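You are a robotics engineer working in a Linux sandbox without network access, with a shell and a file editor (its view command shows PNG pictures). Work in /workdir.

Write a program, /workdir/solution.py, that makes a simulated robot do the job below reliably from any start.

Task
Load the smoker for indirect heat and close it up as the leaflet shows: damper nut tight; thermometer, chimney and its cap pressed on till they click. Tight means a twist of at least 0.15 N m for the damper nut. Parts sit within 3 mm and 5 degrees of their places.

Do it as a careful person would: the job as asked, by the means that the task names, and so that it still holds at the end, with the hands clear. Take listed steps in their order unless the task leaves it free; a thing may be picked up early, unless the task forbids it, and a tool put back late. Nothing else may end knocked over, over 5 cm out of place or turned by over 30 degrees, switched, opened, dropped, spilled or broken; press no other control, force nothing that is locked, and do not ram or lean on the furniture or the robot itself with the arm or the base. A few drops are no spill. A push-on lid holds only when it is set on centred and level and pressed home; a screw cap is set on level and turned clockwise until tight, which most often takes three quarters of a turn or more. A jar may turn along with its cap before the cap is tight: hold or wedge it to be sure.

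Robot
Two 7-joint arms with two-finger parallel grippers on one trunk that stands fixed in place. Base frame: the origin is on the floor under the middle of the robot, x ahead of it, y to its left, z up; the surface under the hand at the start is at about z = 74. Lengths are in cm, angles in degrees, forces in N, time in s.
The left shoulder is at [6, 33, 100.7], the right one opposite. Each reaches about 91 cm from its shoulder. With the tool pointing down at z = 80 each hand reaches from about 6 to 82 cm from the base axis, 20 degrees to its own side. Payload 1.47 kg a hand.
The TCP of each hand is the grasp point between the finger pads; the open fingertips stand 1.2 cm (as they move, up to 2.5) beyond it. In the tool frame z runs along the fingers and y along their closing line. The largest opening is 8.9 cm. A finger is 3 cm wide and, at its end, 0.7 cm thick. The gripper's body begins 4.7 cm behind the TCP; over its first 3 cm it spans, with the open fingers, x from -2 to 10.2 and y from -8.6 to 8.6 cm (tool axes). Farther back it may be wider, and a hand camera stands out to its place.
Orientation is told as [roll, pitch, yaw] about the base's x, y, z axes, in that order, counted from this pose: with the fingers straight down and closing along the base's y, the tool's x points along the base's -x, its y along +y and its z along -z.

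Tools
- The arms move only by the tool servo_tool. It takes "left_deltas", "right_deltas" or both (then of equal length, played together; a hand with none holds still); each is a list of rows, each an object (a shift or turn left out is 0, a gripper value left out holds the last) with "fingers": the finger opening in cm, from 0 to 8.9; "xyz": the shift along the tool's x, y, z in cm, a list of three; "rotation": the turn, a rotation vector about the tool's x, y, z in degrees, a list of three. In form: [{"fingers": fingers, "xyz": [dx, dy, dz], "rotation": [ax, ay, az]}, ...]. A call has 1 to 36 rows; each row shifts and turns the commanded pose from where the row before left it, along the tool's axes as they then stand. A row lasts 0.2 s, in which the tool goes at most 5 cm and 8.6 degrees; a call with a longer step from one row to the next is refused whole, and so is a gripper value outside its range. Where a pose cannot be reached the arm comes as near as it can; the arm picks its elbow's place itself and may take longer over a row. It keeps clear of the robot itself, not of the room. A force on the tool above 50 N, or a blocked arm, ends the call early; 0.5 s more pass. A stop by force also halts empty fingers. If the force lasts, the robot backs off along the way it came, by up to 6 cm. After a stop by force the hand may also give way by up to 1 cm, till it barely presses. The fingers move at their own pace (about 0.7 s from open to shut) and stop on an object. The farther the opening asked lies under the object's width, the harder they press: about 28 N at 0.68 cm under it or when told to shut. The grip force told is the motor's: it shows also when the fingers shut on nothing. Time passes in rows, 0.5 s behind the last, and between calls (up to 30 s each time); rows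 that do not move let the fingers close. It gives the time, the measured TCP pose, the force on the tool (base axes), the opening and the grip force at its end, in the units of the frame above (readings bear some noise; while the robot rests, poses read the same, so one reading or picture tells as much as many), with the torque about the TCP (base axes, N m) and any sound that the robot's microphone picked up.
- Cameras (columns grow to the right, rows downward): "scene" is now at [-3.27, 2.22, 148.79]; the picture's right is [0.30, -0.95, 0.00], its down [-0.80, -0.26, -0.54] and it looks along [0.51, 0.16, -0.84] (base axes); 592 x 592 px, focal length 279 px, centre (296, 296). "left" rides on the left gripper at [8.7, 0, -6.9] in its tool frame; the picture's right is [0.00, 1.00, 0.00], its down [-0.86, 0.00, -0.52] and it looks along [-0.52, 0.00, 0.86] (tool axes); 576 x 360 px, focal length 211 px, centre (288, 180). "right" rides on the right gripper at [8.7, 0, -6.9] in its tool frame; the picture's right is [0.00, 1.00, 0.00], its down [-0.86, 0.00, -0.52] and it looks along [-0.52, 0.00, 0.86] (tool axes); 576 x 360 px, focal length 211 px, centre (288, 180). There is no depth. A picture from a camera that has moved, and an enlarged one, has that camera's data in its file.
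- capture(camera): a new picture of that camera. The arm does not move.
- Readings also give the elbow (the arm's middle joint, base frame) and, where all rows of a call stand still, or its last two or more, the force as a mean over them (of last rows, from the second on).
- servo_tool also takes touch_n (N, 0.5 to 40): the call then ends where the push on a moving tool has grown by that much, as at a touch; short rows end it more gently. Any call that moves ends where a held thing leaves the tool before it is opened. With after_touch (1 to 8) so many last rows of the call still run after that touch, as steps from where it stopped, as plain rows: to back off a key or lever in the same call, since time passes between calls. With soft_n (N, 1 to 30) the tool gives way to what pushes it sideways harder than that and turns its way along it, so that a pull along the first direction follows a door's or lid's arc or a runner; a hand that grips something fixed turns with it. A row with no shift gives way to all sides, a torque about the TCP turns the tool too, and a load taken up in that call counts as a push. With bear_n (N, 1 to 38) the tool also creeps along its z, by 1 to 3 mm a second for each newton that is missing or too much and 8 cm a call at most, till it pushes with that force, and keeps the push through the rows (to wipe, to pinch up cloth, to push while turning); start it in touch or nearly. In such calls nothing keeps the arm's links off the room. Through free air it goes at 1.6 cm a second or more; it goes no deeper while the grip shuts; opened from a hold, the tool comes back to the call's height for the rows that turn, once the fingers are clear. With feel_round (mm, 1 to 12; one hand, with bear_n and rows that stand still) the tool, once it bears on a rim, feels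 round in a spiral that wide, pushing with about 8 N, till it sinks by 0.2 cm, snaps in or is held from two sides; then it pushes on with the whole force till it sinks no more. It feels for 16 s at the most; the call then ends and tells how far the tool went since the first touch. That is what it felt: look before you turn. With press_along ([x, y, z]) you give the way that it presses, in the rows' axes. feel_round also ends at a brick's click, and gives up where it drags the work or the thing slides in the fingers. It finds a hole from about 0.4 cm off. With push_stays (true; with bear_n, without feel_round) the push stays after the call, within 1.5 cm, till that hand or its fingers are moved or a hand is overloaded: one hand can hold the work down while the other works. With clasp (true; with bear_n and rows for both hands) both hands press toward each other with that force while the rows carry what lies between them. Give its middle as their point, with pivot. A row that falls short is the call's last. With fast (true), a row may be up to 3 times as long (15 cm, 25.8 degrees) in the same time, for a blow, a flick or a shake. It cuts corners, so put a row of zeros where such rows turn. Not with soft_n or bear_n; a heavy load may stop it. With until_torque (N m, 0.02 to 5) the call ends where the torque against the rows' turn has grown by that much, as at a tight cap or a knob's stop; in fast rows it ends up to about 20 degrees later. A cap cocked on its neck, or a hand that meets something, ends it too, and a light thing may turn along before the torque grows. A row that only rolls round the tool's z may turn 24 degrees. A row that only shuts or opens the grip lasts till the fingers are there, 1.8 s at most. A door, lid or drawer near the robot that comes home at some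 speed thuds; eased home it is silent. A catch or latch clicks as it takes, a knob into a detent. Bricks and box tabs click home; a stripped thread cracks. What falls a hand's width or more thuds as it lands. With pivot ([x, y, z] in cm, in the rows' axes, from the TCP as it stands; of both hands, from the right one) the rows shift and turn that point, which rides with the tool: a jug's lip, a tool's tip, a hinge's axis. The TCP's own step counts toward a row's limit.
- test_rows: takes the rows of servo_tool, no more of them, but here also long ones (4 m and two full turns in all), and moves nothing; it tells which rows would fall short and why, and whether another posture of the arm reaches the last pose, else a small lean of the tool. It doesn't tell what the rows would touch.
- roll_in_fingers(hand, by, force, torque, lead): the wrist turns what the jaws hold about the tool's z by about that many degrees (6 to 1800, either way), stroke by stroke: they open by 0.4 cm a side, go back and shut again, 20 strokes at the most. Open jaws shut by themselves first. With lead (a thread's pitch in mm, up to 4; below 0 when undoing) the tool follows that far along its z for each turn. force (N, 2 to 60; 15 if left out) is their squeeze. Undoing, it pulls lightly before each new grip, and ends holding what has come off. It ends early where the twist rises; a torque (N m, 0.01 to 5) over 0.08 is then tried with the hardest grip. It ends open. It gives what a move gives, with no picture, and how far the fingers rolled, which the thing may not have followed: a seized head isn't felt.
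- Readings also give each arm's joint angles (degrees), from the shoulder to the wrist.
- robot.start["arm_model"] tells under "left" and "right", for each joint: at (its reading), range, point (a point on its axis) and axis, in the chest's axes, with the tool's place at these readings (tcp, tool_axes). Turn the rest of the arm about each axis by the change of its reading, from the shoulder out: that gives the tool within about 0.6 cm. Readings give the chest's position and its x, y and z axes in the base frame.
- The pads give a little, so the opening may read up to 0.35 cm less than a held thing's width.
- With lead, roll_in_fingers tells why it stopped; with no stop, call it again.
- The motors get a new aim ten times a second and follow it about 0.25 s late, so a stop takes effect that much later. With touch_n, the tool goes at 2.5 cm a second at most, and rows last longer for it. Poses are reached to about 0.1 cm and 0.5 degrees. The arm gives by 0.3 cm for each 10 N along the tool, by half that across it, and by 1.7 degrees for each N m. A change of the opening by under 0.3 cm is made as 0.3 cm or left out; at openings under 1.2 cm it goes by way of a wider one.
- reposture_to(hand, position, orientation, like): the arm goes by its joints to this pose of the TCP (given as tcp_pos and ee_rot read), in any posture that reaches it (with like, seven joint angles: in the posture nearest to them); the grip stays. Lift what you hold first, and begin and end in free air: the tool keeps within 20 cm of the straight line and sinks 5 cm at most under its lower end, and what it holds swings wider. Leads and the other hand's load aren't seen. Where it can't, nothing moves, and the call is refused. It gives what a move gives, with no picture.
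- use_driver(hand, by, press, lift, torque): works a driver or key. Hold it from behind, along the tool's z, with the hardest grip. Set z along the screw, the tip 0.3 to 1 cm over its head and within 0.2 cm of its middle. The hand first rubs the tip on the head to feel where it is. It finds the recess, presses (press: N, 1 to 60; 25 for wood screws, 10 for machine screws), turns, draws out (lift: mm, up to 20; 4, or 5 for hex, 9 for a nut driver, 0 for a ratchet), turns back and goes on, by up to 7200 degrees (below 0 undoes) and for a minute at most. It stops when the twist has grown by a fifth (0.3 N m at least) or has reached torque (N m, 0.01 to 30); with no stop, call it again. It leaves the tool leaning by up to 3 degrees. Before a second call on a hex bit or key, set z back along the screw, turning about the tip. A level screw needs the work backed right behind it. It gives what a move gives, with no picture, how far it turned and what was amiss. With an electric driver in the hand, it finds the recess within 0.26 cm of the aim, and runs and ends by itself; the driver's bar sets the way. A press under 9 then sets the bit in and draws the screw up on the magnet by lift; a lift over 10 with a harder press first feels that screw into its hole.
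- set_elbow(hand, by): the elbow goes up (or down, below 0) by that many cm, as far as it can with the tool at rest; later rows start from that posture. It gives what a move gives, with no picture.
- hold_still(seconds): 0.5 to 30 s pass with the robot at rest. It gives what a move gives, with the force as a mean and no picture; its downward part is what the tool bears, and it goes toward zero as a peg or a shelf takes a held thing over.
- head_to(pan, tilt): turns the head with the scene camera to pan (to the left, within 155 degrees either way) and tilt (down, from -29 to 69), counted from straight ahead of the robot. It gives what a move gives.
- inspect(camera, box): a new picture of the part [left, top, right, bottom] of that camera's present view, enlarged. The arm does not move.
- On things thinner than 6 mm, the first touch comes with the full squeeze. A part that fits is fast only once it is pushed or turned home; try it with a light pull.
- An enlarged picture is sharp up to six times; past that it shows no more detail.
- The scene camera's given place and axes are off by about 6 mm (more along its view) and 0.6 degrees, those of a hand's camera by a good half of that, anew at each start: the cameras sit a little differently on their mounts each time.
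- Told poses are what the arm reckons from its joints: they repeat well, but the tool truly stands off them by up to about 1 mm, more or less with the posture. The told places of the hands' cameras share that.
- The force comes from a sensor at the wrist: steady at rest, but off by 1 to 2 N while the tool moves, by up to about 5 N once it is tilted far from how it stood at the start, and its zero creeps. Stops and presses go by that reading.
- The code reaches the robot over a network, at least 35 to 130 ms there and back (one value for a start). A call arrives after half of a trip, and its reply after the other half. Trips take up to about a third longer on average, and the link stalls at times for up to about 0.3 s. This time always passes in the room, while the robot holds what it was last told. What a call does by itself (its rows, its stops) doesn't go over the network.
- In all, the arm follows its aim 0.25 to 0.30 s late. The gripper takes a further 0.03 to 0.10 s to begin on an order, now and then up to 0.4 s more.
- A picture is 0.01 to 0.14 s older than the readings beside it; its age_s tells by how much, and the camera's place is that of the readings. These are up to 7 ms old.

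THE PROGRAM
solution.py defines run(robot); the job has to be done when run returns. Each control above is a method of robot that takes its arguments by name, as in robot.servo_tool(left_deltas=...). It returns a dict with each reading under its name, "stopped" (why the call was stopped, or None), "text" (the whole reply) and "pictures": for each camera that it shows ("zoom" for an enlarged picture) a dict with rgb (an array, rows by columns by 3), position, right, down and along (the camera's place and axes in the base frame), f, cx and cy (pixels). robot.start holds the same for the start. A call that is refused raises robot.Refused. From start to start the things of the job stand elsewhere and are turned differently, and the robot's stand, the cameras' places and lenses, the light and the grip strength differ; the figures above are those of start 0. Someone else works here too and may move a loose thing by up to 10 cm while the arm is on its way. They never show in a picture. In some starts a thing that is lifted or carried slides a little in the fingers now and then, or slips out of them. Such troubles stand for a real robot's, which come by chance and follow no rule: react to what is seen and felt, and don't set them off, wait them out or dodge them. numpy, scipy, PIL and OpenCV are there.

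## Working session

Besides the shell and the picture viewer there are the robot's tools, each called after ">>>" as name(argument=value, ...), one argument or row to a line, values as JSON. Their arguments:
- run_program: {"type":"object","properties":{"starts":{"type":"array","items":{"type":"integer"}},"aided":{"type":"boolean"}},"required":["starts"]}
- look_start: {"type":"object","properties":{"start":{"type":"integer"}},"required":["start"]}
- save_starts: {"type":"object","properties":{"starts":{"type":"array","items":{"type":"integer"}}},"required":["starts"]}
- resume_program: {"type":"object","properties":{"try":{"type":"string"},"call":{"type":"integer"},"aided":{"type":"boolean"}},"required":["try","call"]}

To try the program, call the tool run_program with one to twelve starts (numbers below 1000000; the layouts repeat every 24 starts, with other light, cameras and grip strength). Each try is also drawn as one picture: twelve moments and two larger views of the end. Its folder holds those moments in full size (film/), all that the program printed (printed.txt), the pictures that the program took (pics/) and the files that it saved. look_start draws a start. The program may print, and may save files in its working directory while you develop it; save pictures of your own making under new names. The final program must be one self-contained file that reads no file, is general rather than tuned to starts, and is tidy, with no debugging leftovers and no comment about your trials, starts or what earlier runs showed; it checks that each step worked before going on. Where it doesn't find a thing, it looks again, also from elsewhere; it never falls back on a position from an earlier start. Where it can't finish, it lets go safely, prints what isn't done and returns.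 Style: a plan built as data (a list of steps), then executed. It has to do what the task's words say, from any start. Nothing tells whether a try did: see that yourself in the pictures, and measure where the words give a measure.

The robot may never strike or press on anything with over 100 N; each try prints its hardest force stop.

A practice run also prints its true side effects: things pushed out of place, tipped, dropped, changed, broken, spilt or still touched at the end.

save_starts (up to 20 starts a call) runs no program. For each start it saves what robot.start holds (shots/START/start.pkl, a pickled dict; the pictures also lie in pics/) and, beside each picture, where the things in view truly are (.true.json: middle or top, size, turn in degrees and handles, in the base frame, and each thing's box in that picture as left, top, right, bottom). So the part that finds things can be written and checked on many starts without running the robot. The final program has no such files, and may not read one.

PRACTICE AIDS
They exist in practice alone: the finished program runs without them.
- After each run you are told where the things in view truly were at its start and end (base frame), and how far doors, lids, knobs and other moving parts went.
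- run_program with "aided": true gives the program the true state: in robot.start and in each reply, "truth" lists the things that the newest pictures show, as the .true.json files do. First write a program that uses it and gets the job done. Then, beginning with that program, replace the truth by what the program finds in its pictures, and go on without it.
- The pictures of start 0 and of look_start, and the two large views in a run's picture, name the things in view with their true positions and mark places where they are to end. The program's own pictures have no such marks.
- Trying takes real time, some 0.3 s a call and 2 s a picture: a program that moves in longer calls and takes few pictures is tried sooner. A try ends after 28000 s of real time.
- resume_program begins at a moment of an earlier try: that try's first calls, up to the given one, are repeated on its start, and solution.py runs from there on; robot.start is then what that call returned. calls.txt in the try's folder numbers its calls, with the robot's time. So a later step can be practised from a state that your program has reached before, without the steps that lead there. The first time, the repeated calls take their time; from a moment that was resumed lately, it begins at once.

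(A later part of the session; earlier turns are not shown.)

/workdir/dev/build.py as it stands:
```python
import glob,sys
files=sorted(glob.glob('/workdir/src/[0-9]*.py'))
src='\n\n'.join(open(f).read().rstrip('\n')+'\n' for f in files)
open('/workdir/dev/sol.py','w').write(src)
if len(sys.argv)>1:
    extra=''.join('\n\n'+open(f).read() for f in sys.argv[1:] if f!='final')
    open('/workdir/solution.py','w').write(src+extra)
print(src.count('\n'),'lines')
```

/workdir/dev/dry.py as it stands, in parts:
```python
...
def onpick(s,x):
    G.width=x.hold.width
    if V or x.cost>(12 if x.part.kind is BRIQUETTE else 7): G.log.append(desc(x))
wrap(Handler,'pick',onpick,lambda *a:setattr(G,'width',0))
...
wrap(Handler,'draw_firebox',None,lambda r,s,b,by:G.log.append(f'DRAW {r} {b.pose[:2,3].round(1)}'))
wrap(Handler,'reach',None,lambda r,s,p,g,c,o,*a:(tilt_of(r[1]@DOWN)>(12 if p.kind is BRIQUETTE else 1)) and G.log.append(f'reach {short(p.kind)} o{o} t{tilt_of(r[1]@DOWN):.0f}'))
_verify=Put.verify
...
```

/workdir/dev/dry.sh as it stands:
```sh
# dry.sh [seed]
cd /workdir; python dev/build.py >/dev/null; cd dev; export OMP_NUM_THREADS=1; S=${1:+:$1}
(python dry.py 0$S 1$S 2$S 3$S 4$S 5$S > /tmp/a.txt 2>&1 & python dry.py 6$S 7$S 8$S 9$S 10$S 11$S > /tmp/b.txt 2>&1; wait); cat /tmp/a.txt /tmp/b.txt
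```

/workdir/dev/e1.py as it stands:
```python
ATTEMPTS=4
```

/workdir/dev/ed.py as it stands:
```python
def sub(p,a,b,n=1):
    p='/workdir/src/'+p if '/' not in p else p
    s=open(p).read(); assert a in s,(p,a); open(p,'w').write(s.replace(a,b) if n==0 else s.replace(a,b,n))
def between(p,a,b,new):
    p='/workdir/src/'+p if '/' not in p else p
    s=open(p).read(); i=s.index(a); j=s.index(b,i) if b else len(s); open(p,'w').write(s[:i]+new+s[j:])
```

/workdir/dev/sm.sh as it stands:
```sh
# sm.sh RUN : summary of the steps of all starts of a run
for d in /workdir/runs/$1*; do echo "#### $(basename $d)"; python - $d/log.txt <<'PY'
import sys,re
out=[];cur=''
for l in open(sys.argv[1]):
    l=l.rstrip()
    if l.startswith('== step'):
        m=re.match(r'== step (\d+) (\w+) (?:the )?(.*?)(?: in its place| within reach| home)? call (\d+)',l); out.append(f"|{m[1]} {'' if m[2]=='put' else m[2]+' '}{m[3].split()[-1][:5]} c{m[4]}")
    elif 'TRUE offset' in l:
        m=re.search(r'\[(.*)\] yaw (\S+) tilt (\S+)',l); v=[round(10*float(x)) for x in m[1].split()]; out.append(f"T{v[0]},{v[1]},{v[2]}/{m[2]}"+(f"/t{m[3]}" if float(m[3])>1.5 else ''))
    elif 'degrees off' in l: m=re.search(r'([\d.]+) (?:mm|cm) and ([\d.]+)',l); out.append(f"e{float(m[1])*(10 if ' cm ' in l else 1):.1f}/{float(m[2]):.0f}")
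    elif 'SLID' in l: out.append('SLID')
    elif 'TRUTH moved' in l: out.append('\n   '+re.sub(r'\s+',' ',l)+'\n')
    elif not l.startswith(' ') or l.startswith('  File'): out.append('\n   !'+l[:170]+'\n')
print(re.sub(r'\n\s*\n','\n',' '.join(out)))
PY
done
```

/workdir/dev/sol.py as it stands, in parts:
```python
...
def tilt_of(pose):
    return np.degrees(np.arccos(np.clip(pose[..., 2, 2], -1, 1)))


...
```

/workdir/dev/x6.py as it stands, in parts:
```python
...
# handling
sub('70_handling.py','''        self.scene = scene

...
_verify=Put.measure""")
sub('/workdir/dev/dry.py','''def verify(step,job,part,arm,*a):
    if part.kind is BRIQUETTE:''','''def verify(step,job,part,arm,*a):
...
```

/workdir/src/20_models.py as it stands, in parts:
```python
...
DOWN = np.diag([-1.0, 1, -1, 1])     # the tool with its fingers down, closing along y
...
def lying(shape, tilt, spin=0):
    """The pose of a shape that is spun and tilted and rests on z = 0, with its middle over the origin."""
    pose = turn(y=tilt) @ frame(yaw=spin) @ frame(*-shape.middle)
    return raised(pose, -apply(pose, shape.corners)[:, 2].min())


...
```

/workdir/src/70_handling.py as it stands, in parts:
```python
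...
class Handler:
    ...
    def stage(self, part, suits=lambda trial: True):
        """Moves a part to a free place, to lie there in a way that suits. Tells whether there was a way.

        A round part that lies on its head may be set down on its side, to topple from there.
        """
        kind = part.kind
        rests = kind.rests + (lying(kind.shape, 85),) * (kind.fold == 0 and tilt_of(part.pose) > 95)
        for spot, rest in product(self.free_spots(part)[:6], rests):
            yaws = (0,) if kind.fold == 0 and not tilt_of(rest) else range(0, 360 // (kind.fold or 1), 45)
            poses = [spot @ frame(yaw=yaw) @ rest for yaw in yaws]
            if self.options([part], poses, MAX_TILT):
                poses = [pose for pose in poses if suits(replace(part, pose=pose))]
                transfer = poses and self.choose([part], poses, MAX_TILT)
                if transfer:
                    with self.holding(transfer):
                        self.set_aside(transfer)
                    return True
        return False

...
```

```bash
cd /workdir/dev; python - <<'EOF'
from ed import *
sub('70_handling.py','''        kind = part.kind
        rests = kind.rests + (lying(kind.shape, 85),) * (kind.fold == 0 and tilt_of(part.pose) > 95)
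''','''        kind, rests = part.kind, list(part.kind.rests)
        if kind.fold == 0 and tilt_of(part.pose) > 95:
            rests.append(lying(kind.shape, 85))
''')
sub('/workdir/dev/dry.py',"(tilt_of(r[1]@DOWN)>(12 if","(tilt_of(r[1]@DOWN)>(15 if")
sub('/workdir/dev/dry.py',"x.cost>(12 if","x.cost>(19 if")
EOF
time sh dry.sh
```

```text
0 30s rows 5141 stick r c8.8 t22/10; STAGE nut l c4.8 t30/30; dampe r c10.7 t30/30; STAGE cap l c0.0 t0/0; STAGE pipe r c4.0 t30/60 tip90; STAGE cap l c0.0 t0/0; The chimney cap stood 2.60 cm over the chimney pipe.; Trying to stand the chimney pipe the right way up: it is upside down.; The chimney cap stood 2.80 cm over the chimney pipe. 
1 31s rows 4711 DRAW True [51.5 17.2]; STAGE nut l c0.1 t0/0; STAGE cap l c0.0 t0/0; STAGE pipe r c4.0 t38/53 tip90; STAGE cap l c0.0 t0/0; The chimney cap stood 2.60 cm over the chimney pipe.; Trying to stand the chimney pipe the right way up: it is upside down.; The chimney cap stood 2.80 cm over the chimney pipe. 
2 30s rows 4749 stick l c10.2 t30/0; dampe r c8.6 t40/40; STAGE dampe r c8.6 t40/40; STAGE cap l c0.1 t0/0; STAGE pipe l c4.3 t30/60 tip90; STAGE cap l c0.1 t0/0; The chimney cap stood 2.60 cm over the chimney pipe.; Trying to stand the chimney pipe the right way up: it is upside down.; The chimney cap stood 2.80 cm over the chimney pipe. 
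3 34s rows 5155 STAGE therm r c4.9 t22/45; STAGE pipe l c5.4 t21/21 tip90; STAGE cap r c0.0 t0/0; STAGE pipe r c4.0 t30/60 tip90; STAGE cap r c0.0 t0/0; The chimney cap stood 2.60 cm over the chimney pipe.; Trying to stand the chimney pipe the right way up: it is upside down.; The chimney cap stood 2.80 cm over the chimney pipe. 
4 37s rows 5197 DRAW True [51.5 12.4]; STAGE pipe l c4.9 t23/67 tip180; STAGE cap l c0.0 t0/0; STAGE pipe l c4.1 t45/45 tip90; STAGE cap l c0.0 t0/0; The chimney cap stood 2.60 cm over the chimney pipe.; Trying to stand the chimney pipe the right way up: it is upside down.; The chimney cap stood 2.80 cm over the chimney pipe. 
5 34s rows 4949 STAGE pipe l c1.5 t15/0 tip90; STAGE cap l c0.0 t0/0; STAGE pipe r c4.0 t30/60 tip90; STAGE cap l c0.0 t0/0; The chimney cap stood 2.60 cm over the chimney pipe.; Trying to stand the chimney pipe the right way up: it is upside down.; The chimney cap stood 2.80 cm over the chimney pipe. 
6 37s rows 5103 stick r c9.9 t30/0; STAGE pipe l c2.0 t15/0 tip90; STAGE cap l c0.0 t0/0; STAGE pipe l c4.1 t45/45 tip90; STAGE cap l c0.0 t0/0; The chimney cap stood 2.60 cm over the chimney pipe.; Trying to stand the chimney pipe the right way up: it is upside down.; The chimney cap stood 2.80 cm over the chimney pipe. 
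7 40s rows 5700 DRAW True [56.7 11.2]; STAGE nut r c5.1 t5/45; reach therm o0.0 t10; pipe l c9.0 t27/67 tip180; STAGE pipe l c9.0 t27/67 tip180; STAGE cap l c0.2 t0/0; STAGE pipe r c4.1 t45/45 tip90; STAGE cap l c0.2 t0/0; reach cap o0.0 t10; The chimney cap stood 2.60 cm over the chimney pipe.; Trying to stand the chimney pipe the right way up: it is upside down.; The chimney cap stood 2.80 cm over the chimney pipe. 
8 30s rows 5096 STAGE dampe l c5.4 t30/30; nut r c7.3 t30/30; STAGE cap l c0.0 t0/0; STAGE pipe l c4.1 t45/45 tip90; STAGE cap l c0.0 t0/0; The chimney cap stood 2.60 cm over the chimney pipe.; Trying to stand the chimney pipe the right way up: it is upside down.; The chimney cap stood 2.80 cm over the chimney pipe. 
9 30s rows 5124 stick l c8.8 t22/10; cup l c8.6 t23/23; dampe r c8.4 t30/30; STAGE therm r c3.2 t12/45; STAGE cap l c0.3 t0/0; STAGE pipe r c4.0 t37/53 tip90; STAGE cap l c0.3 t0/0; reach cap o0.0 t8; The chimney cap stood 2.60 cm over the chimney pipe.; Trying to stand the chimney pipe the right way up: it is upside down.; The chimney cap stood 2.80 cm over the chimney pipe. 
10 34s rows 5032 pipe l c9.4 t33/30 tip90; STAGE pipe l c9.4 t33/30 tip90; STAGE cap l c0.0 t0/0; STAGE pipe r c4.0 t30/60 tip90; STAGE cap l c0.0 t0/0; The chimney cap stood 2.60 cm over the chimney pipe.; Trying to stand the chimney pipe the right way up: it is upside down.; The chimney cap stood 2.80 cm over the chimney pipe. 
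11 35s rows 5338 cup l c8.1 t15/15; nut r c10.1 t60/60; STAGE nut r c10.1 t60/60; STAGE pipe l c2.0 t45/0 tip90; STAGE cap r c0.0 t0/0; STAGE pipe r c4.0 t30/60 tip90; STAGE cap r c0.0 t0/0; The chimney cap stood 2.60 cm over the chimney pipe.; Trying to stand the chimney pipe the right way up: it is upside down.; The chimney cap stood 2.80 cm over the chimney pipe. 
real	3m26.097s
user	6m26.612s
sys	0m11.898s
```

```bash
cd /workdir/dev; python build.py hook.py e1.py
```

```text
2446 lines
```

>>> run_program(
  starts=[24,35,36,37],
  aided=true,
)

```text
start 24: the program ran to its end; ended at 2168 s after 1289 calls; force stops 0; side effects: none; picture: runs/027_start24/film.png
truly, at the start (base frame, cm): smoker firebox middle [50.5, 10.6, 80.1], turned -90.0 degrees; charcoal basket middle [30.1, 60.4, 77.0], turned -84.0 degrees; charcoal briquette middle [36.4, 35.7, 75.4], turned -76.0 degrees; charcoal briquette middle [29.2, 33.8, 75.4], turned 15.0 degrees; charcoal briquette middle [26.5, 27.4, 75.4], turned 84.0 degrees; charcoal briquette middle [68.2, 41.5, 75.4], turned -95.0 degrees; charcoal briquette middle [36.8, 28.1, 75.4], turned -90.0 degrees; charcoal briquette middle [36.6, 18.4, 75.4], turned -114.0 degrees; hickory stick middle [29.8, 8.1, 75.2], turned 1.0 degrees; hickory stick middle [36.8, 8.7, 75.2], turned 4.0 degrees; heat baffle middle [36.2, -7.3, 77.2], turned 4.0 degrees; drip pan middle [32.9, -25.1, 76.1], turned -1.0 degrees; cooking grate middle [49.3, -21.7, 75.9], turned -89.0 degrees; peppered brisket piece middle [29.0, -7.7, 76.0], turned 11.0 degrees; smoker lid middle [52.3, 44.8, 79.2], turned -94.0 degrees; vent damper middle [75.8, -7.5, 74.4], turned -65.0 degrees
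truly, at the end (base frame, cm): smoker firebox middle [50.5, 10.6, 80.1], turned -90.0 degrees; smoker lid middle [50.4, 12.9, 90.7], turned -90.0 degrees; vent damper middle [50.4, 20.3, 92.1], turned 0.0 degrees; grease cup middle [50.4, -3.3, 80.4], turned -17.0 degrees; damper nut middle [50.4, 20.4, 93.3], turned -17.0 degrees; lid thermometer middle [46.2, 6.3, 93.5], turned -118.0 degrees; chimney pipe middle [54.4, 4.1, 94.3], turned -166.0 degrees; chimney cap middle [54.4, 4.1, 97.9], turned 79.0 degrees; black lead middle [50.0, -47.5, 74.3]; white lead middle [50.0, -59.7, 74.3]

start 35: the program ran to its end; ended at 1572 s after 951 calls; force stops 0; side effects: none; picture: runs/027_start35/film.png
truly, at the start (base frame, cm): smoker firebox middle [50.5, 0.6, 80.1], turned -90.0 degrees; charcoal basket middle [33.7, 41.0, 77.0], turned 173.0 degrees; charcoal briquette middle [31.8, 27.5, 75.4], turned -86.0 degrees; charcoal briquette middle [28.7, 21.0, 75.4], turned -93.0 degrees; charcoal briquette middle [30.3, 10.1, 75.4], turned -72.0 degrees; charcoal briquette middle [67.2, 29.2, 75.4], turned -1.0 degrees; charcoal briquette middle [36.2, 17.9, 75.4], turned -111.0 degrees; charcoal briquette middle [37.1, 11.5, 75.4], turned -90.0 degrees; hickory stick middle [33.1, 0.2, 75.2], turned -21.0 degrees; heat baffle middle [36.9, -14.1, 77.2], turned 0.0 degrees; drip pan middle [32.5, -35.0, 76.1], turned 1.0 degrees; cooking grate middle [50.7, -32.0, 75.9], turned -89.0 degrees; peppered brisket piece middle [29.6, -18.0, 76.0], turned 165.0 degrees; smoker lid middle [52.0, 35.1, 79.2], turned -89.0 degrees; vent damper middle [67.9, -6.4, 74.4], turned -115.0 degrees; grease cup middle [74.3, 16.6, 76.2], turned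 75.0 degrees
truly, at the end (base frame, cm): smoker firebox middle [50.5, 0.6, 80.1], turned -90.0 degrees; smoker lid middle [50.6, 3.0, 90.7], turned -90.0 degrees; chimney pipe middle [30.4, 0.2, 75.9], turned 45.0 degrees; chimney cap middle [70.5, -39.4, 76.2], turned 99.0 degrees; black lead middle [50.0, -57.5, 74.3]

start 36: the program ran to its end; ended at 1402 s after 837 calls; force stops 0; side effects: none; picture: runs/027_start36/film.png
truly, at the start (base frame, cm): smoker firebox middle [56.8, 6.8, 80.1], turned -91.0 degrees; charcoal basket middle [36.5, 47.6, 77.0], turned -4.0 degrees; charcoal briquette middle [34.0, 35.0, 75.4], turned -75.0 degrees; charcoal briquette middle [33.9, 27.0, 75.4], turned -79.0 degrees; charcoal briquette middle [33.0, 14.9, 75.4], turned -85.0 degrees; charcoal briquette middle [72.5, 29.6, 75.4], turned -171.0 degrees; charcoal briquette middle [41.8, 22.9, 75.4], turned -82.0 degrees; charcoal briquette middle [41.0, 15.2, 75.4], turned -86.0 degrees; hickory stick middle [33.1, 2.5, 75.2], turned -12.0 degrees; hickory stick middle [39.1, 5.3, 75.2], turned -14.0 degrees; heat baffle middle [42.6, -9.0, 77.2], turned -1.0 degrees; drip pan middle [36.3, -27.2, 76.1], turned 1.0 degrees; cooking grate middle [55.2, -25.2, 75.9], turned -94.0 degrees; peppered brisket piece middle [34.8, -10.9, 76.0], turned 4.0 degrees; smoker lid middle [56.0, 38.7, 79.2], turned -93.0 degrees; vent damper middle [74.7, -17.3, 74.8], turned -134.0 degrees
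truly, at the end (base frame, cm): smoker firebox middle [56.8, 6.8, 80.1], turned -91.0 degrees; smoker lid middle [56.8, 9.1, 90.7], turned -90.0 degrees; vent damper middle [56.9, 16.6, 92.1], turned -90.0 degrees; grease cup middle [56.6, -7.1, 80.4], turned 84.0 degrees; damper nut middle [56.8, 16.6, 93.3], turned -41.0 degrees; lid thermometer middle [52.5, 2.5, 93.5], turned -114.0 degrees; chimney pipe middle [60.7, 0.3, 94.3], turned -134.0 degrees; chimney cap middle [60.7, 0.3, 97.9], turned -57.0 degrees

start 37: the program ran to its end; ended at 1617 s after 994 calls; force stops 0; side effects: none; picture: runs/027_start37/film.png
truly, at the start (base frame, cm): smoker firebox middle [47.7, 6.2, 80.1], turned -88.0 degrees; charcoal basket middle [29.0, 50.4, 77.0], turned -1.0 degrees; charcoal briquette middle [35.5, 33.1, 75.4], turned -102.0 degrees; charcoal briquette middle [21.5, 23.6, 75.4], turned -112.0 degrees; charcoal briquette middle [24.6, 11.6, 75.4], turned -93.0 degrees; charcoal briquette middle [66.9, 26.9, 75.4], turned -152.0 degrees; charcoal briquette middle [28.6, 23.4, 75.4], turned 26.0 degrees; charcoal briquette middle [31.4, 16.3, 75.4], turned -106.0 degrees; hickory stick middle [23.2, 1.7, 75.2], turned -4.0 degrees; hickory stick middle [33.2, 4.9, 75.2], turned 12.0 degrees; heat baffle middle [33.7, -11.9, 77.2], turned 3.0 degrees; drip pan middle [28.9, -31.0, 76.1], turned -9.0 degrees; cooking grate middle [46.5, -25.4, 75.9], turned -90.0 degrees; peppered brisket piece middle [24.9, -13.3, 76.0], turned 158.0 degrees; smoker lid middle [51.5, 39.0, 79.2], turned -94.0 degrees; vent damper middle [67.1, -35.0, 74.4], turned 175.0 degrees
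truly, at the end (base frame, cm): smoker firebox middle [47.7, 6.2, 80.1], turned -88.0 degrees; smoker lid middle [47.7, 8.7, 90.7], turned -88.0 degrees; vent damper middle [47.4, 16.3, 92.1], turned -178.0 degrees; grease cup middle [48.4, -7.7, 80.4], turned 144.0 degrees; damper nut middle [47.3, 16.2, 93.3], turned -157.0 degrees; lid thermometer middle [43.7, 1.9, 93.5], turned -145.0 degrees; chimney pipe middle [52.0, 0.1, 94.3], turned 17.0 degrees; chimney cap middle [52.1, 0.1, 97.9], turned -170.0 degrees; black lead middle [45.0, -52.5, 74.3]; white lead middle [45.0, -64.7, 74.3]
```

```bash
cd /workdir; sh dev/sm.sh 027
```

```text
#### 027_start24
|0 find parts c0 |1 baske c55 e0.6/0 T0,0,0/0 |2 briqu c86 e3.0/2 T1,-1,0/3 
    TRUTH moved charcoal briquette [55.4 22.6 78.7] -> [55.7 22.8 78.7] tilt 0 call 124
 e0.6/0 T-1,1,0/1 |3 briqu c135 
   !Trying to put the briquette in its place: the briquette left the fingers.
 |3 briqu c162 e3.5/1 T-3,0,0/0 
    TRUTH moved charcoal briquette [45.5 23.1 78.7] -> [45.5 22.7 78.7] tilt 0 call 219
 e1.1/1 T0,0,0/1 |4 briqu c230 SLID SLID e1.1/2 T0,0,0/-2/t180 |5 briqu c264 e0.2/0 T-1,0,0/0 |6 briqu c300 e2.0/2 T0,3,0/1 |7 briqu c336 e2.4/1 T0,-3,0/1 e0.5/1 T0,-1,0/0 |8 centre baske c387 |9 stick c387 e2.7/0 T-1,-3,0/0 |10 stick c418 e7.2/6 T7,0,0/-6 
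   !Trying to put the hickory stick in its place: the hickory stick is off its place.
 |10 stick c453 e0.9/0 T-1,0,0/0 |11 pan c493 e1.3/0 T1,0,0/0 |12 baffl c526 e0.5/0 T-1,0,0/0 |13 cup c557 e1.0/0 |14 grate c605 e0.5/0 T-1,1,0/0 |15 brisk c636 e1.4/0 T0,0,0/0 |16 bring dampe c669 |17 bring nut c669 |18 bring therm c669 |19 bring pipe c669 |20 bring cap c669 |21 lid c669 e0.7/0 T0,0,0/0 |22 dampe c703 e0.7/0 T0,0,0/0 |23 nut c741 SLID e0.1/0 |24 tighten nut c816 |25 therm c831 e0.3/0 |26 press therm c873 |27 pipe c881 
   !Trying to put the chimney pipe in its place: the chimney pipe left the fingers.
 |27 pipe c963 e0.1/0 |28 stand up c1035 e0.4/0 
   !The chimney cap stood 2.66 cm over the chimney pipe.
   !Trying to stand the chimney pipe the right way up: it is upside down.
 |27 pipe c1109 SLID 
   !Trying to put the chimney pipe in its place: the chimney pipe left the fingers.
 |27 pipe c1186 SLID e0.3/0 |28 stand up c1233 e0.8/0 |29 press pipe c1275 |31 press cap c1287 
   !END calls 1289 t 2168.2 real 3184

#### 027_start35
|0 find parts c0 |1 baske c115 e0.4/0 T-1,0,0/0 |2 briqu c145 e0.5/2 T0,2,0/-2 |3 briqu c178 e2.5/1 T-1,2,0/0 e0.7/0 T-1,-1,0/0 |4 briqu c230 e0.5/0 T-1,0,0/-1 |5 briqu c264 SLID e0.7/1 T0,-1,0/1 |6 briqu c296 e2.2/0 T0,2,0/1 e1.7/1 T1,-1,0/1 |7 briqu c352 e1.4/1 T-1,0,0/0 |8 centre baske c383 |9 stick c383 SLID e1.2/0 T-1,-2,0/0 |10 stick c410 e0.7/0 T-1,-1,0/0 |11 pan c438 e1.0/0 T-1,2,0/0 |12 baffl c477 e0.7/0 T-2,0,0/0 |13 cup c518 e0.9/0 |14 grate c573 e0.7/0 T-2,1,0/0 |15 brisk c606 e0.9/0 T-2,-1,0/0 |16 bring dampe c648 |17 bring nut c648 |18 bring therm c648 |19 bring pipe c648 |20 bring cap c648 |21 lid c648 e0.7/0 T-2,1,0/0 |22 dampe c683 e0.8/0 T0,0,0/0 |23 nut c732 e0.5/0 |24 tighten nut c807 |25 therm c825 e1.0/0 |26 press therm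 c872 |27 pipe c880 
   !Trying to put the chimney pipe in its place: there is no way for the left arm.
 |27 pipe c939 
   !Trying to put the chimney pipe in its place: there is nowhere to look from.
 |27 pipe c944 
   !Trying to put the chimney pipe in its place: there is no way for the left arm.
 |27 pipe c945 
   !Trying to put the chimney pipe in its place: there is nowhere to look from.
   !Not done: put the chimney pipe in its place.
   !Not done: stand the chimney pipe the right way up.
   !Not done: press the chimney pipe home.
   !Not done: put the chimney cap in its place.
   !Not done: press the chimney cap home.
   !END calls 951 t 1567.3 real 2462

#### 027_start36
|0 find parts c0 |1 baske c32 e0.7/0 T0,-2,0/0 |2 briqu c63 e3.5/0 T-4,-1,0/0 
    TRUTH moved charcoal briquette [61.8 19.2 78.7] -> [61.9 18.8 78.7] tilt 0 call 104
 e3.1/0 T2,0,0/0 e0.5/0 T-1,-1,0/0 |3 briqu c133 e2.0/0 T2,-2,0/1 |4 briqu c170 e1.5/2 T1,-1,0/3 |5 briqu c202 SLID e0.6/0 T1,0,0/0 |6 briqu c233 SLID e1.8/0 T-1,-2,0/0 |7 briqu c268 e3.0/1 T1,-3,0/1 
    TRUTH moved charcoal briquette [51.4 13.7 78.7] -> [51.8 13.7 78.7] tilt 0 call 306
 e0.5/0 T1,1,0/0 |8 centre baske c317 |9 stick c317 e0.9/3 T-1,0,0/-3 |10 stick c350 e1.6/0 T1,0,0/0 |11 pan c375 e2.9/0 T-3,-1,0/1 |12 baffl c414 e0.4/0 T0,-1,0/1 |13 cup c448 e0.9/0 |14 grate c487 e0.5/0 T-1,0,0/1 |15 brisk c519 e0.9/1 T0,-1,0/1 |16 bring dampe c560 |17 bring nut c560 |18 bring therm c560 |19 bring pipe c560 |20 bring cap c560 |21 lid c560 e0.9/0 T0,0,0/1 |22 dampe c591 e0.3/0 T0,1,0/0 |23 nut c629 e0.6/0 |24 tighten nut c661 |25 therm c678 e0.8/0 |26 press therm c722 |27 pipe c730 e0.7/0 |28 stand up c774 e0.2/0 |29 press pipe c823 |31 press cap c835 
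   !END calls 837 t 1401.9 real 2228

#### 027_start37
|0 find parts c0 |1 baske c33 SLID e3.6/0 T-1,1,0/0 
   !Trying to put the charcoal basket in its place: the charcoal basket is off its place.
 |1 baske c71 e0.6/0 T-1,-2,0/0 |2 briqu c107 e3.1/0 T-3,-2,0/0 e0.8/0 T-1,0,0/0 |3 briqu c157 e2.5/0 T2,1,0/1 
    TRUTH moved charcoal briquette [42.2 18.1 78.7] -> [41.9 18.3 78.7] tilt 0 call 195
 e0.8/0 T-1,-2,0/0 |4 briqu c205 e1.4/3 T1,0,0/-3 |5 briqu c242 e2.7/1 T0,3,0/0 e0.3/1 T0,0,0/1 |6 briqu c292 e0.8/1 T0,1,0/1 |7 briqu c326 e1.6/1 T-1,1,0/0 |8 centre baske c362 |9 stick c362 e1.6/0 T-1,-2,0/0 |10 stick c386 SLID e0.3/1 T0,0,0/0 |11 pan c408 e1.2/0 T0,1,0/0 |12 baffl c440 e0.5/0 T-1,1,0/0 |13 cup c473 e0.9/0 |14 grate c511 e0.5/0 T-2,0,0/0 |15 brisk c546 e0.5/1 T-1,-1,0/1 |16 bring dampe c580 |17 bring nut c580 |18 bring therm c580 |19 bring pipe c580 |20 bring cap c580 |21 lid c580 e0.6/0 T-1,0,0/1 |22 dampe c612 e0.7/0 T-1,1,0/0 |23 nut c648 e0.2/0 |24 tighten nut c689 |25 therm c701 e1.0/0 |26 press therm c749 |27 pipe c757 e0.8/0 |28 stand up c801 e0.9/0 
   !The chimney cap stood 2.66 cm over the chimney pipe.
   !Trying to stand the chimney pipe the right way up: it is upside down.
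 |27 pipe c874 SLID e0.2/0 |28 stand up c940 e0.7/0 |29 press pipe c982 |31 press cap c992 
   !END calls 994 t 1617.3 real 2642
```

```bash
cd /workdir; awk '/== step 28/{f=1} f' runs/027_start36/log.txt | cut -c1-260 | sed -n 1,75p
```

```text
== step 28 stand the chimney pipe the right way up call 774 t 1287.2 real 2052
   c776 1294s l 29  p[25.81,51.86,110.03] r[0.0,-0.1,100.3] F[0.2,-0.3,0.4] T[0.05,0.01,0.02] w4.39 g0.1 J[52,-76,-36,123,-42,121,-63] e112  
   c777 1296s l reposture_to {'position': [25.81,51.86,110.03],'orientation': [0.0,-0.1,100.3],'like': [10,-50,-30,127,-23,97,-95]} p[25.82,51.88,109.98] r[0.2,-0.2,100.0] F[0.3,0.0,0.5] T[0.02,0.02,0.02] w4.39 g0.1 J[10,-50,-30,127,-23,98,-94] e123  
   c779 1303s r 32  p[84.29,-24.21,87.41] r[-0.1,31.5,-140.2] F[0.5,1.4,1.1] T[-0.22,0.12,-0.1] w8.88 g0.0 J[-11,58,24,59,0,41,-41] e112  
   c782 1308s r 25  p[71.44,-15.74,100.41] r[-0.4,-10.8,-19.9] F[1.4,1.5,0.3] T[-0.21,0.22,-0.09] w8.88 g0.0 J[-4,41,37,62,-32,77,-131] e120  
   c785 1316s r 36  p[73.92,-30.06,100.41] r[-7.9,-6.2,84.4] F[0.6,1.9,0.1] T[-0.26,0.09,-0.07] w8.88 g0.0 J[1,37,-1,62,6,73,95] e121  
   c786 1318s r 8  p[74.35,-32.51,100.38] r[0.2,-10.9,40.0] F[0.9,2.0,0.4] T[-0.29,0.13,-0.06] w8.88 g0.1 J[2,39,-8,58,13,75,134] e120  
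  freely v[229, 230, 231] 2.4s chimney cap [ 87.27 -21.66  75.8 ] yaw -8 tilt 0 sup 0.76 
  choose 0.4s chimney cap [ 87.27 -21.66  75.8 ] yaw -8 tilt 0 sup 0.76 right cost 5.22 open 6.5 drop 0.00 tilts 30/30/0 tip[0.3  0.17 1.74] to [60.54  0.2  96.04]
   c791 1330s r 36  p[75.33,-24.91,87.15] r[-18.2,16.9,155.6] F[0.9,1.2,0.4] T[-0.15,0.14,-0.08] w6.6 g0.1 J[-8,37,16,92,-2,29,26] e121  
   c792 1335s r 25  p[86.5,-22.1,82.26] r[0.0,30.0,-157.9] F[0.7,1.4,0.5] T[-0.2,0.13,-0.12] w6.6 g0.1 J[-4,66,21,53,-15,35,-12] e108  
  refit v232 chimney cap s0.92 n4 at[ 87.27 -21.65  75.8 ] yaw -7.5 tilt 0.0 d[ 0.01  0.01 -0.  ]
   c794 1336s r 2  p[86.55,-21.95,82.21] r[0.0,30.0,-157.9] F[0.6,1.2,0.5] T[-0.16,0.11,-0.1] w6.6 g0.2 J[-4,66,21,52,-15,35,-12] e108  
   c795 1338s r 5 {'touch_n': 4} p[86.49,-21.93,80.29] r[0.0,30.0,-157.4] F[0.9,1.2,0.6] T[-0.16,0.15,-0.1] w6.6 g0.1 J[-4,68,21,52,-15,34,-13] e107  
  refit v233 chimney cap s0.91 n5 at[ 87.28 -21.66  75.8 ] yaw -7.5 tilt 0.0 d[ 0. -0. -0.]
   c797 1340s r 7 {'touch_n': 4} p[86.52,-22.0,77.79] r[0.0,30.0,-157.4] F[0.9,1.4,0.7] T[-0.19,0.17,-0.11] w6.6 g0.1 J[-4,71,21,51,-15,32,-14] e106  
   c798 1342s r 2  p[86.52,-22.02,77.78] r[0.0,30.0,-157.4] F[0.7,1.4,0.6] T[-0.17,0.15,-0.11] w4.76 g24.1 J[-4,71,21,51,-15,32,-14] e106  
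   c800 1343s r 3  p[86.5,-22.0,78.81] r[0.0,30.0,-157.4] F[0.6,1.5,0.2] T[-0.21,0.11,-0.13] w4.76 g24.6 J[-4,70,21,51,-15,33,-13] e106  
   c801 1344s r 3  p[86.53,-22.03,81.79] r[0.0,30.0,-157.4] F[0.7,1.6,0.2] T[-0.21,0.12,-0.13] w4.76 g24.3 J[-4,67,21,52,-14,35,-13] e108  
  load v235 chimney cap at[-0.26 -0.    2.13] s0.91 
   c804 1352s r 36  p[63.51,-5.33,101.06] r[0.0,30.0,-152.3] F[1.1,1.0,0.3] T[-0.14,0.19,-0.06] w4.76 g24.4 J[-4,14,31,107,-11,32,5] e128  
   c805 1354s r 10  p[59.88,-0.21,104.83] r[-0.2,30.0,-150.4] F[0.7,1.3,0.5] T[-0.19,0.13,-0.1] w4.76 g24.8 J[0,10,33,104,-11,37,9] e129  
  load v236 chimney cap at[-0.26 -0.    2.13] s0.86 
   c807 1357s r 9 {'touch_n': 3} p[59.75,-0.25,101.36] r[-0.2,30.0,-150.5] F[0.7,1.3,0.5] T[-0.19,0.14,-0.09] w4.76 g24.7 J[1,12,32,108,-13,32,11] e128  
  load v237 chimney cap at[-0.26 -0.    2.13] s0.85 
   c809 1358s r 2  p[59.87,-0.21,101.38] r[-0.2,30.0,-150.4] F[0.5,1.4,0.2] T[-0.19,0.1,-0.1] w4.76 g24.3 J[1,12,32,108,-13,32,11] e128  
   c810 1361s r 12 {'touch_n': 3} p[59.83,-0.21,100.02] r[0.3,30.1,-150.2] F[0.9,1.4,1.2] T[-0.17,0.14,-0.1] w4.76 g24.3 J[2,13,32,110,-15,30,12] e128 row 12 (right hand): TOUCH 
   c811 1362s r 2  p[59.83,-0.21,100.01] r[0.3,30.1,-150.2] F[0.7,1.3,0.4] T[-0.18,0.12,-0.09] w5.29 g0.0 J[2,13,32,110,-15,30,12] e128  
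   c812 1364s r 4  p[59.78,-0.21,101.99] r[0.3,30.1,-150.2] F[0.5,1.3,0.3] T[-0.17,0.08,-0.11] w5.29 g0.1 J[1,12,32,108,-13,33,11] e128  
   c813 1365s r 4  p[59.84,-0.22,107.99] r[0.3,30.1,-150.2] F[0.7,1.5,0.4] T[-0.2,0.12,-0.11] w5.29 g0.1 J[1,9,33,100,-10,42,8] e129  
  refit v238 chimney cap s0.86 n1 at[60.57  0.2  97.84] yaw -90.4 tilt 0.0 d[0. 0. 0.]
The chimney cap is 0.02 cm and 0.0 degrees off its place.
   c816 1369s r 11  p[60.52,0.16,105.1] r[0.1,-0.2,-150.7] F[1.2,2.0,0.0] T[-0.3,0.18,-0.03] w0.0 g21.9 J[18,41,29,47,-19,95,9] e120  
   c817 1370s r 2  p[60.61,0.22,103.85] r[0.0,-0.1,-150.4] F[0.8,2.3,-0.4] T[-0.33,0.12,-0.03] w0.0 g21.7 J[17,40,29,51,-18,92,10] e120  
   c818 1371s r 2  p[60.6,0.22,104.01] r[0.0,0.0,-150.4] F[1.0,2.4,0.4] T[-0.35,0.15,-0.04] w0.0 g21.4 J[17,40,29,51,-18,92,10] e120  
   c819 1372s r 2  p[60.49,0.21,103.91] r[0.0,0.0,-150.4] F[1.1,2.4,-0.1] T[-0.35,0.17,-0.03] w0.0 g22.2 J[17,40,29,52,-18,92,10] e120  
   c820 1372s r 2  p[60.57,0.21,103.88] r[0.0,0.0,-150.4] F[1.4,2.2,-0.1] T[-0.32,0.2,-0.04] w0.0 g22.4 J[17,40,29,52,-18,92,10] e120  
   c821 1377s r 35 {'touch_n': 2.5} p[60.57,0.11,102.34] r[0.0,0.0,-150.4] F[0.7,1.9,0.4] T[-0.29,0.12,-0.03] w0.0 g22.0 J[16,39,29,56,-18,88,10] e120 row 22 (right hand): TOUCH ['heard: snap']
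   c822 1379s r 3  p[60.57,0.15,103.49] r[0.0,0.0,-150.4] F[1.0,2.0,-0.1] T[-0.29,0.14,-0.04] w0.0 g21.9 J[16,40,29,53,-18,91,10] e120  
   c823 1380s r 3  p[60.58,0.14,105.99] r[0.0,0.0,-150.4] F[0.9,2.1,0.0] T[-0.3,0.13,-0.04] w0.0 g22.1 J[19,42,28,44,-19,97,9] e119  
== step 29 press the chimney pipe home call 823 t 1379.8 real 2187
   c825 1382s r 5  p[60.18,0.02,108.09] r[-0.1,10.0,-150.5] F[0.6,1.7,0.0] T[-0.24,0.09,-0.07] w0.0 g21.8 J[11,28,31,68,-15,78,10] e125  
   c826 1383s r 4  p[60.22,-0.05,103.94] r[0.0,10.0,-150.4] F[1.1,1.8,0.2] T[-0.25,0.17,-0.06] w0.0 g21.2 J[9,26,30,76,-15,71,10] e125  
   c827 1384s r 2  p[60.16,0.05,103.88] r[-0.1,10.0,-150.4] F[0.7,2.0,0.3] T[-0.29,0.11,-0.07] w0.0 g22.2 J[9,26,30,76,-15,71,10] e125  
   c828 1385s r 2  p[60.19,-0.04,103.88] r[-0.1,10.0,-150.4] F[1.0,2.0,0.5] T[-0.3,0.16,-0.07] w0.0 g21.3 J[9,26,30,76,-15,71,10] e125  
   c829 1388s r 15 {'touch_n': 2.5} p[60.27,-0.09,102.34] r[-0.1,10.0,-150.4] F[0.9,1.4,0.7] T[-0.22,0.15,-0.06] w0.0 g21.3 J[9,26,30,79,-15,68,10] e125 row 10 (right hand): TOUCH 
   c830 1389s r 5 {'bear_n': 16} p[60.28,0.19,102.25] r[-0.1,11.0,-150.4] F[0.0,1.8,14.9] T[-0.22,0.17,-0.07] w0.0 g22.4 J[9,26,30,80,-15,67,10] e125  
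   c831 1391s r 5 {'bear_n': 26} p[60.29,0.06,102.21] r[0.0,11.5,-150.4] F[-2.5,-1.4,25.7] T[-0.3,0.25,-0.03] w0.0 g21.7 J[8,25,30,81,-15,66,10] e125  ['heard: snap']
   c832 1392s r 3  p[60.3,0.06,102.23] r[0.0,11.0,-150.4] F[0.1,1.2,11.7] T[-0.22,0.17,-0.08] w0.0 g22.5 J[9,26,30,80,-15,67,10] e125  
   c833 1393s r 3  p[60.22,-0.05,102.42] r[0.0,10.2,-150.4] F[0.8,1.8,-0.1] T[-0.25,0.12,-0.07] w0.0 g21.7 J[9,26,30,79,-15,68,10] e125  
   c834 1394s r 3  p[60.24,-0.06,103.59] r[0.0,10.2,-150.4] F[1.0,1.8,0.2] T[-0.25,0.15,-0.07] w0.0 g21.8 J[10,26,30,77,-15,70,10] e125  
   c835 1396s r 4  p[60.23,-0.07,108.61] r[0.0,10.2,-150.4] F[0.8,1.8,-0.2] T[-0.25,0.11,-0.07] w0.0 g21.5 J[12,27,30,67,-15,79,9] e125  
== step 31 press the chimney cap home call 835 t 1395.7 real 2220
   c837 1402s r 28  p[26.03,-51.98,110.23] r[-0.2,-0.2,-99.8] F[0.8,2.3,0.0] T[-0.32,0.12,-0.04] w0.0 g21.9 J[-13,-42,-19,128,-13,93,-108] e126  
END calls 837 t 1401.9 real 2228
```

```bash
cd /workdir; for s in 24 37; do grep -n "snap\|== step 2[89]" runs/027_start$s/log.txt | cut -c1-280; done; awk '/== step 27/{f=1} f' runs/027_start35/log.txt | cut -c1-230 | sed -n 1,110p
```

```text
753:   c878 1491s r 5 {'bear_n': 16} p[46.25,6.33,97.48] r[-0.2,0.1,-105.3] F[-4.7,-2.7,11.9] T[-0.17,0.02,0.0] w0.0 g22.0 J[68,20,-29,93,10,70,-37] e127  ['heard: snap']
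865:== step 28 stand the chimney pipe the right way up call 1035 t 1741.9 real 2644
1016:== step 28 stand the chimney pipe the right way up call 1233 t 2073.2 real 3054
1047:   c1274 2144s l 3  p[54.46,4.07,103.43] r[-0.1,0.3,104.8] F[1.0,2.2,-0.5] T[-0.34,0.15,0.0] w0.0 g22.6 J[41,18,-13,84,4,79,-47] e127  ['heard: snap']
1049:== step 29 press the chimney pipe home call 1275 t 2145.8 real 3143
1056:   c1283 2157s l 5 {'bear_n': 26} p[54.61,3.98,102.17] r[-0.2,0.6,104.9] F[-4.7,5.0,25.8] T[-0.13,0.35,0.0] w0.0 g22.0 J[40,18,-11,86,4,76,-47] e127  ['heard: snap']
667:   c754 1238s r 5 {'bear_n': 16} p[43.67,1.94,97.43] r[-0.2,0.0,107.0] F[-3.7,-5.0,14.0] T[-0.08,0.08,0.07] w0.0 g22.0 J[29,8,14,106,-2,66,118] e129  ['heard: snap']
704:== step 28 stand the chimney pipe the right way up call 801 t 1314.4 real 2121
816:== step 28 stand the chimney pipe the right way up call 940 t 1534.3 real 2514
848:   c981 1596s r 3  p[52.06,0.16,103.49] r[0.0,0.0,136.9] F[0.2,-0.8,-1.3] T[0.1,0.04,0.05] w0.0 g22.7 J[31,18,6,83,-2,79,80] e127  ['heard: snap']
850:== step 29 press the chimney pipe home call 982 t 1597.4 real 2607
855:   c988 1606s r 5 {'bear_n': 26} p[52.09,0.23,102.16] r[-1.0,0.3,136.9] F[-6.0,-4.7,26.0] T[-0.11,0.2,0.06] w0.0 g21.9 J[31,17,6,86,-2,76,80] e127  ['heard: snap']
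== step 27 put the chimney pipe in its place call 880 t 1465.9 real 2275
   c882 1470s r 11  p[51.72,4.09,111.27] r[0.1,16.2,-140.3] F[0.0,0.4,-1.2] T[-0.04,-0.06,-0.03] w8.88 g0.1 J[100,27,-80,86,32,74,-20] e126  
   c885 1474s r 20  p[52.49,-7.41,108.23] r[0.0,-10.7,100.2] F[-0.2,0.3,-0.8] T[-0.02,-0.04,-0.03] w8.88 g0.0 J[88,39,-93,86,49,97,78] e124  
  refit v251,252 lid s0.79 n2 at[50.61  3.1  90.65] yaw -89.9 tilt 0.0 d[ 0.05 -0.04 -0.  ] | truth d[ 0.01  0.1  -0.05] yaw -90.0 tilt 0
   c888 1480s r 25  p[25.87,-51.95,110.03] r[-0.2,-0.1,-100.1] F[0.1,0.0,-0.9] T[0.0,0.01,-0.02] w8.88 g0.1 J[115,40,-166,128,9,91,-134] e126  
   c889 1485s r reposture_to {'position': [25.87,-51.95,110.03],'orientation': [-0.2,-0.1,-100.1],'like': [10,-50,-30,127,-23,97,-95]} p[25.87,-51.92,109.99] r[0.0,0.0,-99.9] F[0.2,-0.1,-1.1] T[0.01,0.02,-0.01] w8.88 g0.0 J[10,-50
   c891 1490s l 24  p[69.07,26.0,100.49] r[0.0,-10.7,19.9] F[-0.3,0.3,-0.1] T[-0.05,-0.06,0.0] w8.88 g0.1 J[20,25,-15,81,2,65,-154] e125  
   c894 1498s l 36  p[71.61,40.26,100.56] r[8.3,-6.1,-84.5] F[-0.3,0.6,-0.6] T[-0.09,-0.08,0.0] w8.88 g0.0 J[22,42,-52,67,40,79,70] e121  
   c895 1500s l 8  p[72.01,42.72,100.65] r[0.0,-11.0,-40.0] F[0.0,0.7,-0.4] T[-0.12,-0.03,0.0] w8.88 g0.2 J[18,45,-54,62,46,84,112] e119  
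   c898 1503s l 9  p[74.41,40.7,90.28] r[-0.1,-23.7,-40.1] F[0.0,0.3,-0.1] T[-0.06,-0.02,0.0] w8.88 g0.1 J[21,46,-49,80,61,64,99] e118  
  freely v[253, 254, 255] 2.1s chimney pipe [85.02 31.78 75.95] yaw -86 tilt 90 sup 0.66 
  choose 0.1s chimney pipe [85.02 31.78 75.95] yaw -86 tilt 90 sup 0.66 None
  choose 0.5s chimney pipe [85.02 31.78 75.95] yaw -86 tilt 90 sup 0.66 left cost 3.73 open 7.1 drop 0.00 tilts 45/0/90 tip[-0.57  0.57  2.65] to [32.27 -1.68 75.95]
   c903 1518s l 36  p[82.51,33.13,81.24] r[19.9,36.2,-147.8] F[-0.6,0.2,-0.4] T[-0.04,-0.12,-0.01] w7.07 g0.1 J[24,56,-28,80,68,14,-21] e113  
   c904 1520s l 8  p[83.98,31.71,79.48] r[0.0,45.1,-175.8] F[-0.2,-0.1,-0.2] T[0.01,-0.06,0.02] w7.07 g0.0 J[23,61,-24,76,68,4,-44] e110  
  refit v256 chimney pipe s0.74 n4 at[85.02 31.78 75.95] yaw -85.9 tilt 90.0 d[0. 0. 0.]
   c906 1521s l 1 {'touch_n': 4} p[84.08,31.76,79.5] r[0.0,45.1,-175.7] F[-0.6,0.0,-0.4] T[0.0,-0.13,0.0] w7.07 g0.0 J[23,62,-24,76,68,5,-43] e111  
  refit v257 chimney pipe s0.74 n5 at[85.02 31.77 75.95] yaw -85.8 tilt 90.0 d[ 0.   -0.01  0.  ]
   c908 1524s l 7 {'touch_n': 4} p[84.02,31.58,76.93] r[0.0,45.2,-175.7] F[-0.5,0.0,-0.4] T[0.0,-0.12,0.0] w7.07 g0.0 J[21,64,-20,73,70,2,-46] e109  
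   c909 1524s l 2  p[84.0,31.72,77.06] r[0.0,45.1,-175.7] F[-0.3,0.2,-0.3] T[-0.03,-0.08,-0.02] w7.07 g0.1 J[21,64,-20,74,70,2,-46] e109  
   c910 1526s l 2  p[84.0,31.73,77.05] r[0.0,45.1,-175.8] F[-0.4,0.3,-0.3] T[-0.01,-0.09,-0.01] w5.14 g22.8 J[21,64,-20,74,70,2,-46] e109  
   c912 1527s l 3  p[84.01,31.74,77.96] r[0.0,45.1,-175.7] F[-0.3,-0.1,-1.1] T[0.0,-0.11,0.01] w5.14 g22.8 J[21,63,-21,74,69,3,-45] e110  
   c913 1528s l 2  p[84.05,31.76,79.51] r[0.1,45.1,-175.7] F[-0.7,0.0,-0.7] T[0.0,-0.12,0.01] w5.14 g22.5 J[22,61,-23,76,68,4,-43] e111  
  load v259 chimney pipe at[-0.06  0.    1.5 ] s0.86 
   c916 1536s l 36  p[54.18,18.97,95.85] r[7.7,25.8,-157.9] F[0.0,0.4,-1.1] T[-0.06,-0.07,-0.03] w5.14 g22.8 J[-22,23,61,104,131,-51,-100] e127  
   c917 1544s l 35  p[30.36,0.36,82.44] r[-0.3,0.0,-135.0] F[0.0,0.5,-0.9] T[-0.08,-0.01,0.0] w5.14 g22.5 J[14,38,55,108,142,-54,-48] e122  
  load v260 chimney pipe at[-0.06  0.    1.5 ] s0.92 
   c919 1545s l 2  p[30.37,0.2,82.4] r[-0.3,0.0,-135.1] F[-0.2,0.8,-1.0] T[-0.13,-0.03,0.01] w5.14 g22.6 J[15,38,55,108,142,-55,-48] e122  
   c920 1546s l 2  p[30.48,0.22,82.5] r[-0.3,0.0,-135.0] F[-0.1,0.6,-0.9] T[-0.1,-0.03,0.0] w5.14 g23.3 J[15,38,55,108,142,-55,-48] e122  
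   c921 1547s l 2  p[30.48,0.24,82.37] r[-0.3,0.0,-135.1] F[0.2,0.5,-0.7] T[-0.08,0.01,0.01] w5.14 g22.7 J[15,38,55,108,142,-55,-48] e122  
   c922 1554s l 34 {'touch_n': 3} p[30.45,0.22,77.41] r[0.0,0.1,-135.1] F[0.1,0.7,0.1] T[-0.06,-0.01,0.0] w5.14 g23.3 J[18,42,50,110,137,-49,-44] e120 row 34 (left hand): TOUCH 
   c923 1555s l 2  p[30.44,0.22,77.41] r[0.0,0.1,-135.1] F[0.1,0.5,-0.2] T[-0.09,0.0,0.01] w5.74 g0.1 J[18,42,50,110,137,-49,-44] e120  
   c924 1557s l 4  p[30.38,0.28,79.41] r[0.1,0.1,-135.1] F[-0.1,0.8,-0.3] T[-0.12,-0.03,0.01] w5.74 g0.2 J[16,40,52,110,139,-51,-45] e121  
   c925 1558s l 4  p[30.45,0.28,85.42] r[0.1,0.1,-135.1] F[0.0,0.9,-0.2] T[-0.15,-0.02,0.0] w5.74 g0.0 J[12,36,58,107,144,-58,-49] e123  
  refit v261 chimney pipe s0.64 n1 at[30.36  0.35 75.95] yaw -0.1 tilt 90.0 d[-0.03  0.16 -0.  ]
   c928 1561s l 7  p[32.24,1.94,87.88] r[0.1,0.9,-140.2] F[0.1,0.9,-0.3] T[-0.14,0.0,0.0] w8.88 g0.1 J[6,34,62,106,145,-61,-58] e123  
   c931 1565s l 17  p[31.57,-1.8,87.98] r[-0.1,1.0,120.4] F[0.1,0.6,-0.2] T[-0.1,0.0,0.01] w8.88 g0.1 J[5,53,80,103,124,-74,-140] e118  
   test: left hand would fall short: row 9, 10, 11, 12 (row 9: joint 6, 7 at its end (1 is at the shoulder); short by 0.1 cm and 3.0 degrees; another posture of the arm reaches the last pose)
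   test: left hand would fall short: row 9, 10, 11, 12, 13, 14, 15, 16, 17, 18, 19, 20 (row 9: joint 6, 7 at its end (1 is at the shoulder); short by 0.1 cm and 3.0 degrees; another posture of the arm reaches the last pose)
   test: left hand would fall short: row 16, 17, 18, 19, 20, 21, 22, 23, 24, 25, 26 (row 16: joint 6, 7 at its end (1 is at the shoulder); short by 1.0 cm and 0.0 degrees; another posture of the arm reaches the last pose)
   c937 1567s l 7  p[31.2,-4.42,87.15] r[-0.2,-10.6,99.8] F[-0.1,0.8,-0.1] T[-0.11,-0.03,0.01] w8.88 g0.1 J[21,64,76,84,121,-90,-161] e112  
  freely v[262, 263, 264] 2.4s chimney pipe [30.32  0.3  75.83] yaw 135 tilt 90 sup 0.63 
   test: left hand would fall short: row 16, 17, 18, 19, 20, 21, 22, 23, 24, 25, 26, 27 (row 16: joint 6, 7 at its end (1 is at the shoulder); short by 1.8 cm and 0.0 degrees; another posture of the arm reaches the last pose)
Trying to put the chimney pipe in its place: there is no way for the left arm.
== step 27 put the chimney pipe in its place call 939 t 1567.3 real 2456
   test: left hand would fall short: row 10, 11, 12, 13, 14, 15, 16, 17 (row 10: joint 6, 7 at its end (1 is at the shoulder); short by 1.7 cm and 2.0 degrees; another posture of the arm reaches the last pose)
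   test: left hand would fall short: row 3, 4, 5, 6, 7, 8, 9, 10, 11, 12, 13 (row 3: joint 6, 7 at its end (1 is at the shoulder); short by 0.3 cm and 1.0 degrees; another posture of the arm reaches the last pose)
   test: left hand would fall short: row 18, 19, 20, 21, 22, 23 (row 18: joint 5, 6 at its end (1 is at the shoulder); short by 0.9 cm and 4.0 degrees; another posture of the arm reaches the last pose)
   test: left hand would fall short: row 16, 17, 18, 19, 20, 21, 22, 23, 24, 25, 26, 27 (row 16: joint 6, 7 at its end (1 is at the shoulder); short by 1.8 cm and 0.0 degrees; another posture of the arm reaches the last pose)
   test: left hand would fall short: row 16, 17, 18, 19, 20, 21, 22, 23, 24, 25, 26, 27 (row 16: joint 6, 7 at its end (1 is at the shoulder); short by 1.8 cm and 0.0 degrees; another posture of the arm reaches the last pose)
Trying to put the chimney pipe in its place: there is nowhere to look from.
== step 27 put the chimney pipe in its place call 944 t 1567.3 real 2458
   test: left hand would fall short: row 14, 15, 16, 17, 18, 19 (row 14: joint 6, 7 at its end (1 is at the shoulder); short by 2.3 cm and 2.0 degrees; another posture of the arm reaches the last pose)
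Trying to put the chimney pipe in its place: there is no way for the left arm.
== step 27 put the chimney pipe in its place call 945 t 1567.3 real 2459
   test: left hand would fall short: row 10, 11, 12, 13, 14, 15, 16, 17 (row 10: joint 6, 7 at its end (1 is at the shoulder); short by 1.7 cm and 2.0 degrees; another posture of the arm reaches the last pose)
   test: left hand would fall short: row 3, 4, 5, 6, 7, 8, 9, 10, 11, 12, 13 (row 3: joint 6, 7 at its end (1 is at the shoulder); short by 0.3 cm and 1.0 degrees; another posture of the arm reaches the last pose)
   test: left hand would fall short: row 18, 19, 20, 21, 22, 23 (row 18: joint 5, 6 at its end (1 is at the shoulder); short by 0.9 cm and 4.0 degrees; another posture of the arm reaches the last pose)
   test: left hand would fall short: row 16, 17, 18, 19, 20, 21, 22, 23, 24, 25, 26, 27 (row 16: joint 6, 7 at its end (1 is at the shoulder); short by 1.8 cm and 0.0 degrees; another posture of the arm reaches the last pose)
   test: left hand would fall short: row 16, 17, 18, 19, 20, 21, 22, 23, 24, 25, 26, 27 (row 16: joint 6, 7 at its end (1 is at the shoulder); short by 1.8 cm and 0.0 degrees; another posture of the arm reaches the last pose)
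Trying to put the chimney pipe in its place: there is nowhere to look from.
   test: left hand would fall short: row 16, 17, 18, 19, 20, 21, 22, 23, 24, 25, 26, 27 (row 16: joint 6, 7 at its end (1 is at the shoulder); short by 1.8 cm and 0.0 degrees; another posture of the arm reaches the last pose)
Not done: put the chimney pipe in its place.
Not done: stand the chimney pipe the right way up.
Not done: press the chimney pipe home.
Not done: put the chimney cap in its place.
Not done: press the chimney cap home.
END calls 951 t 1567.3 real 2462
```

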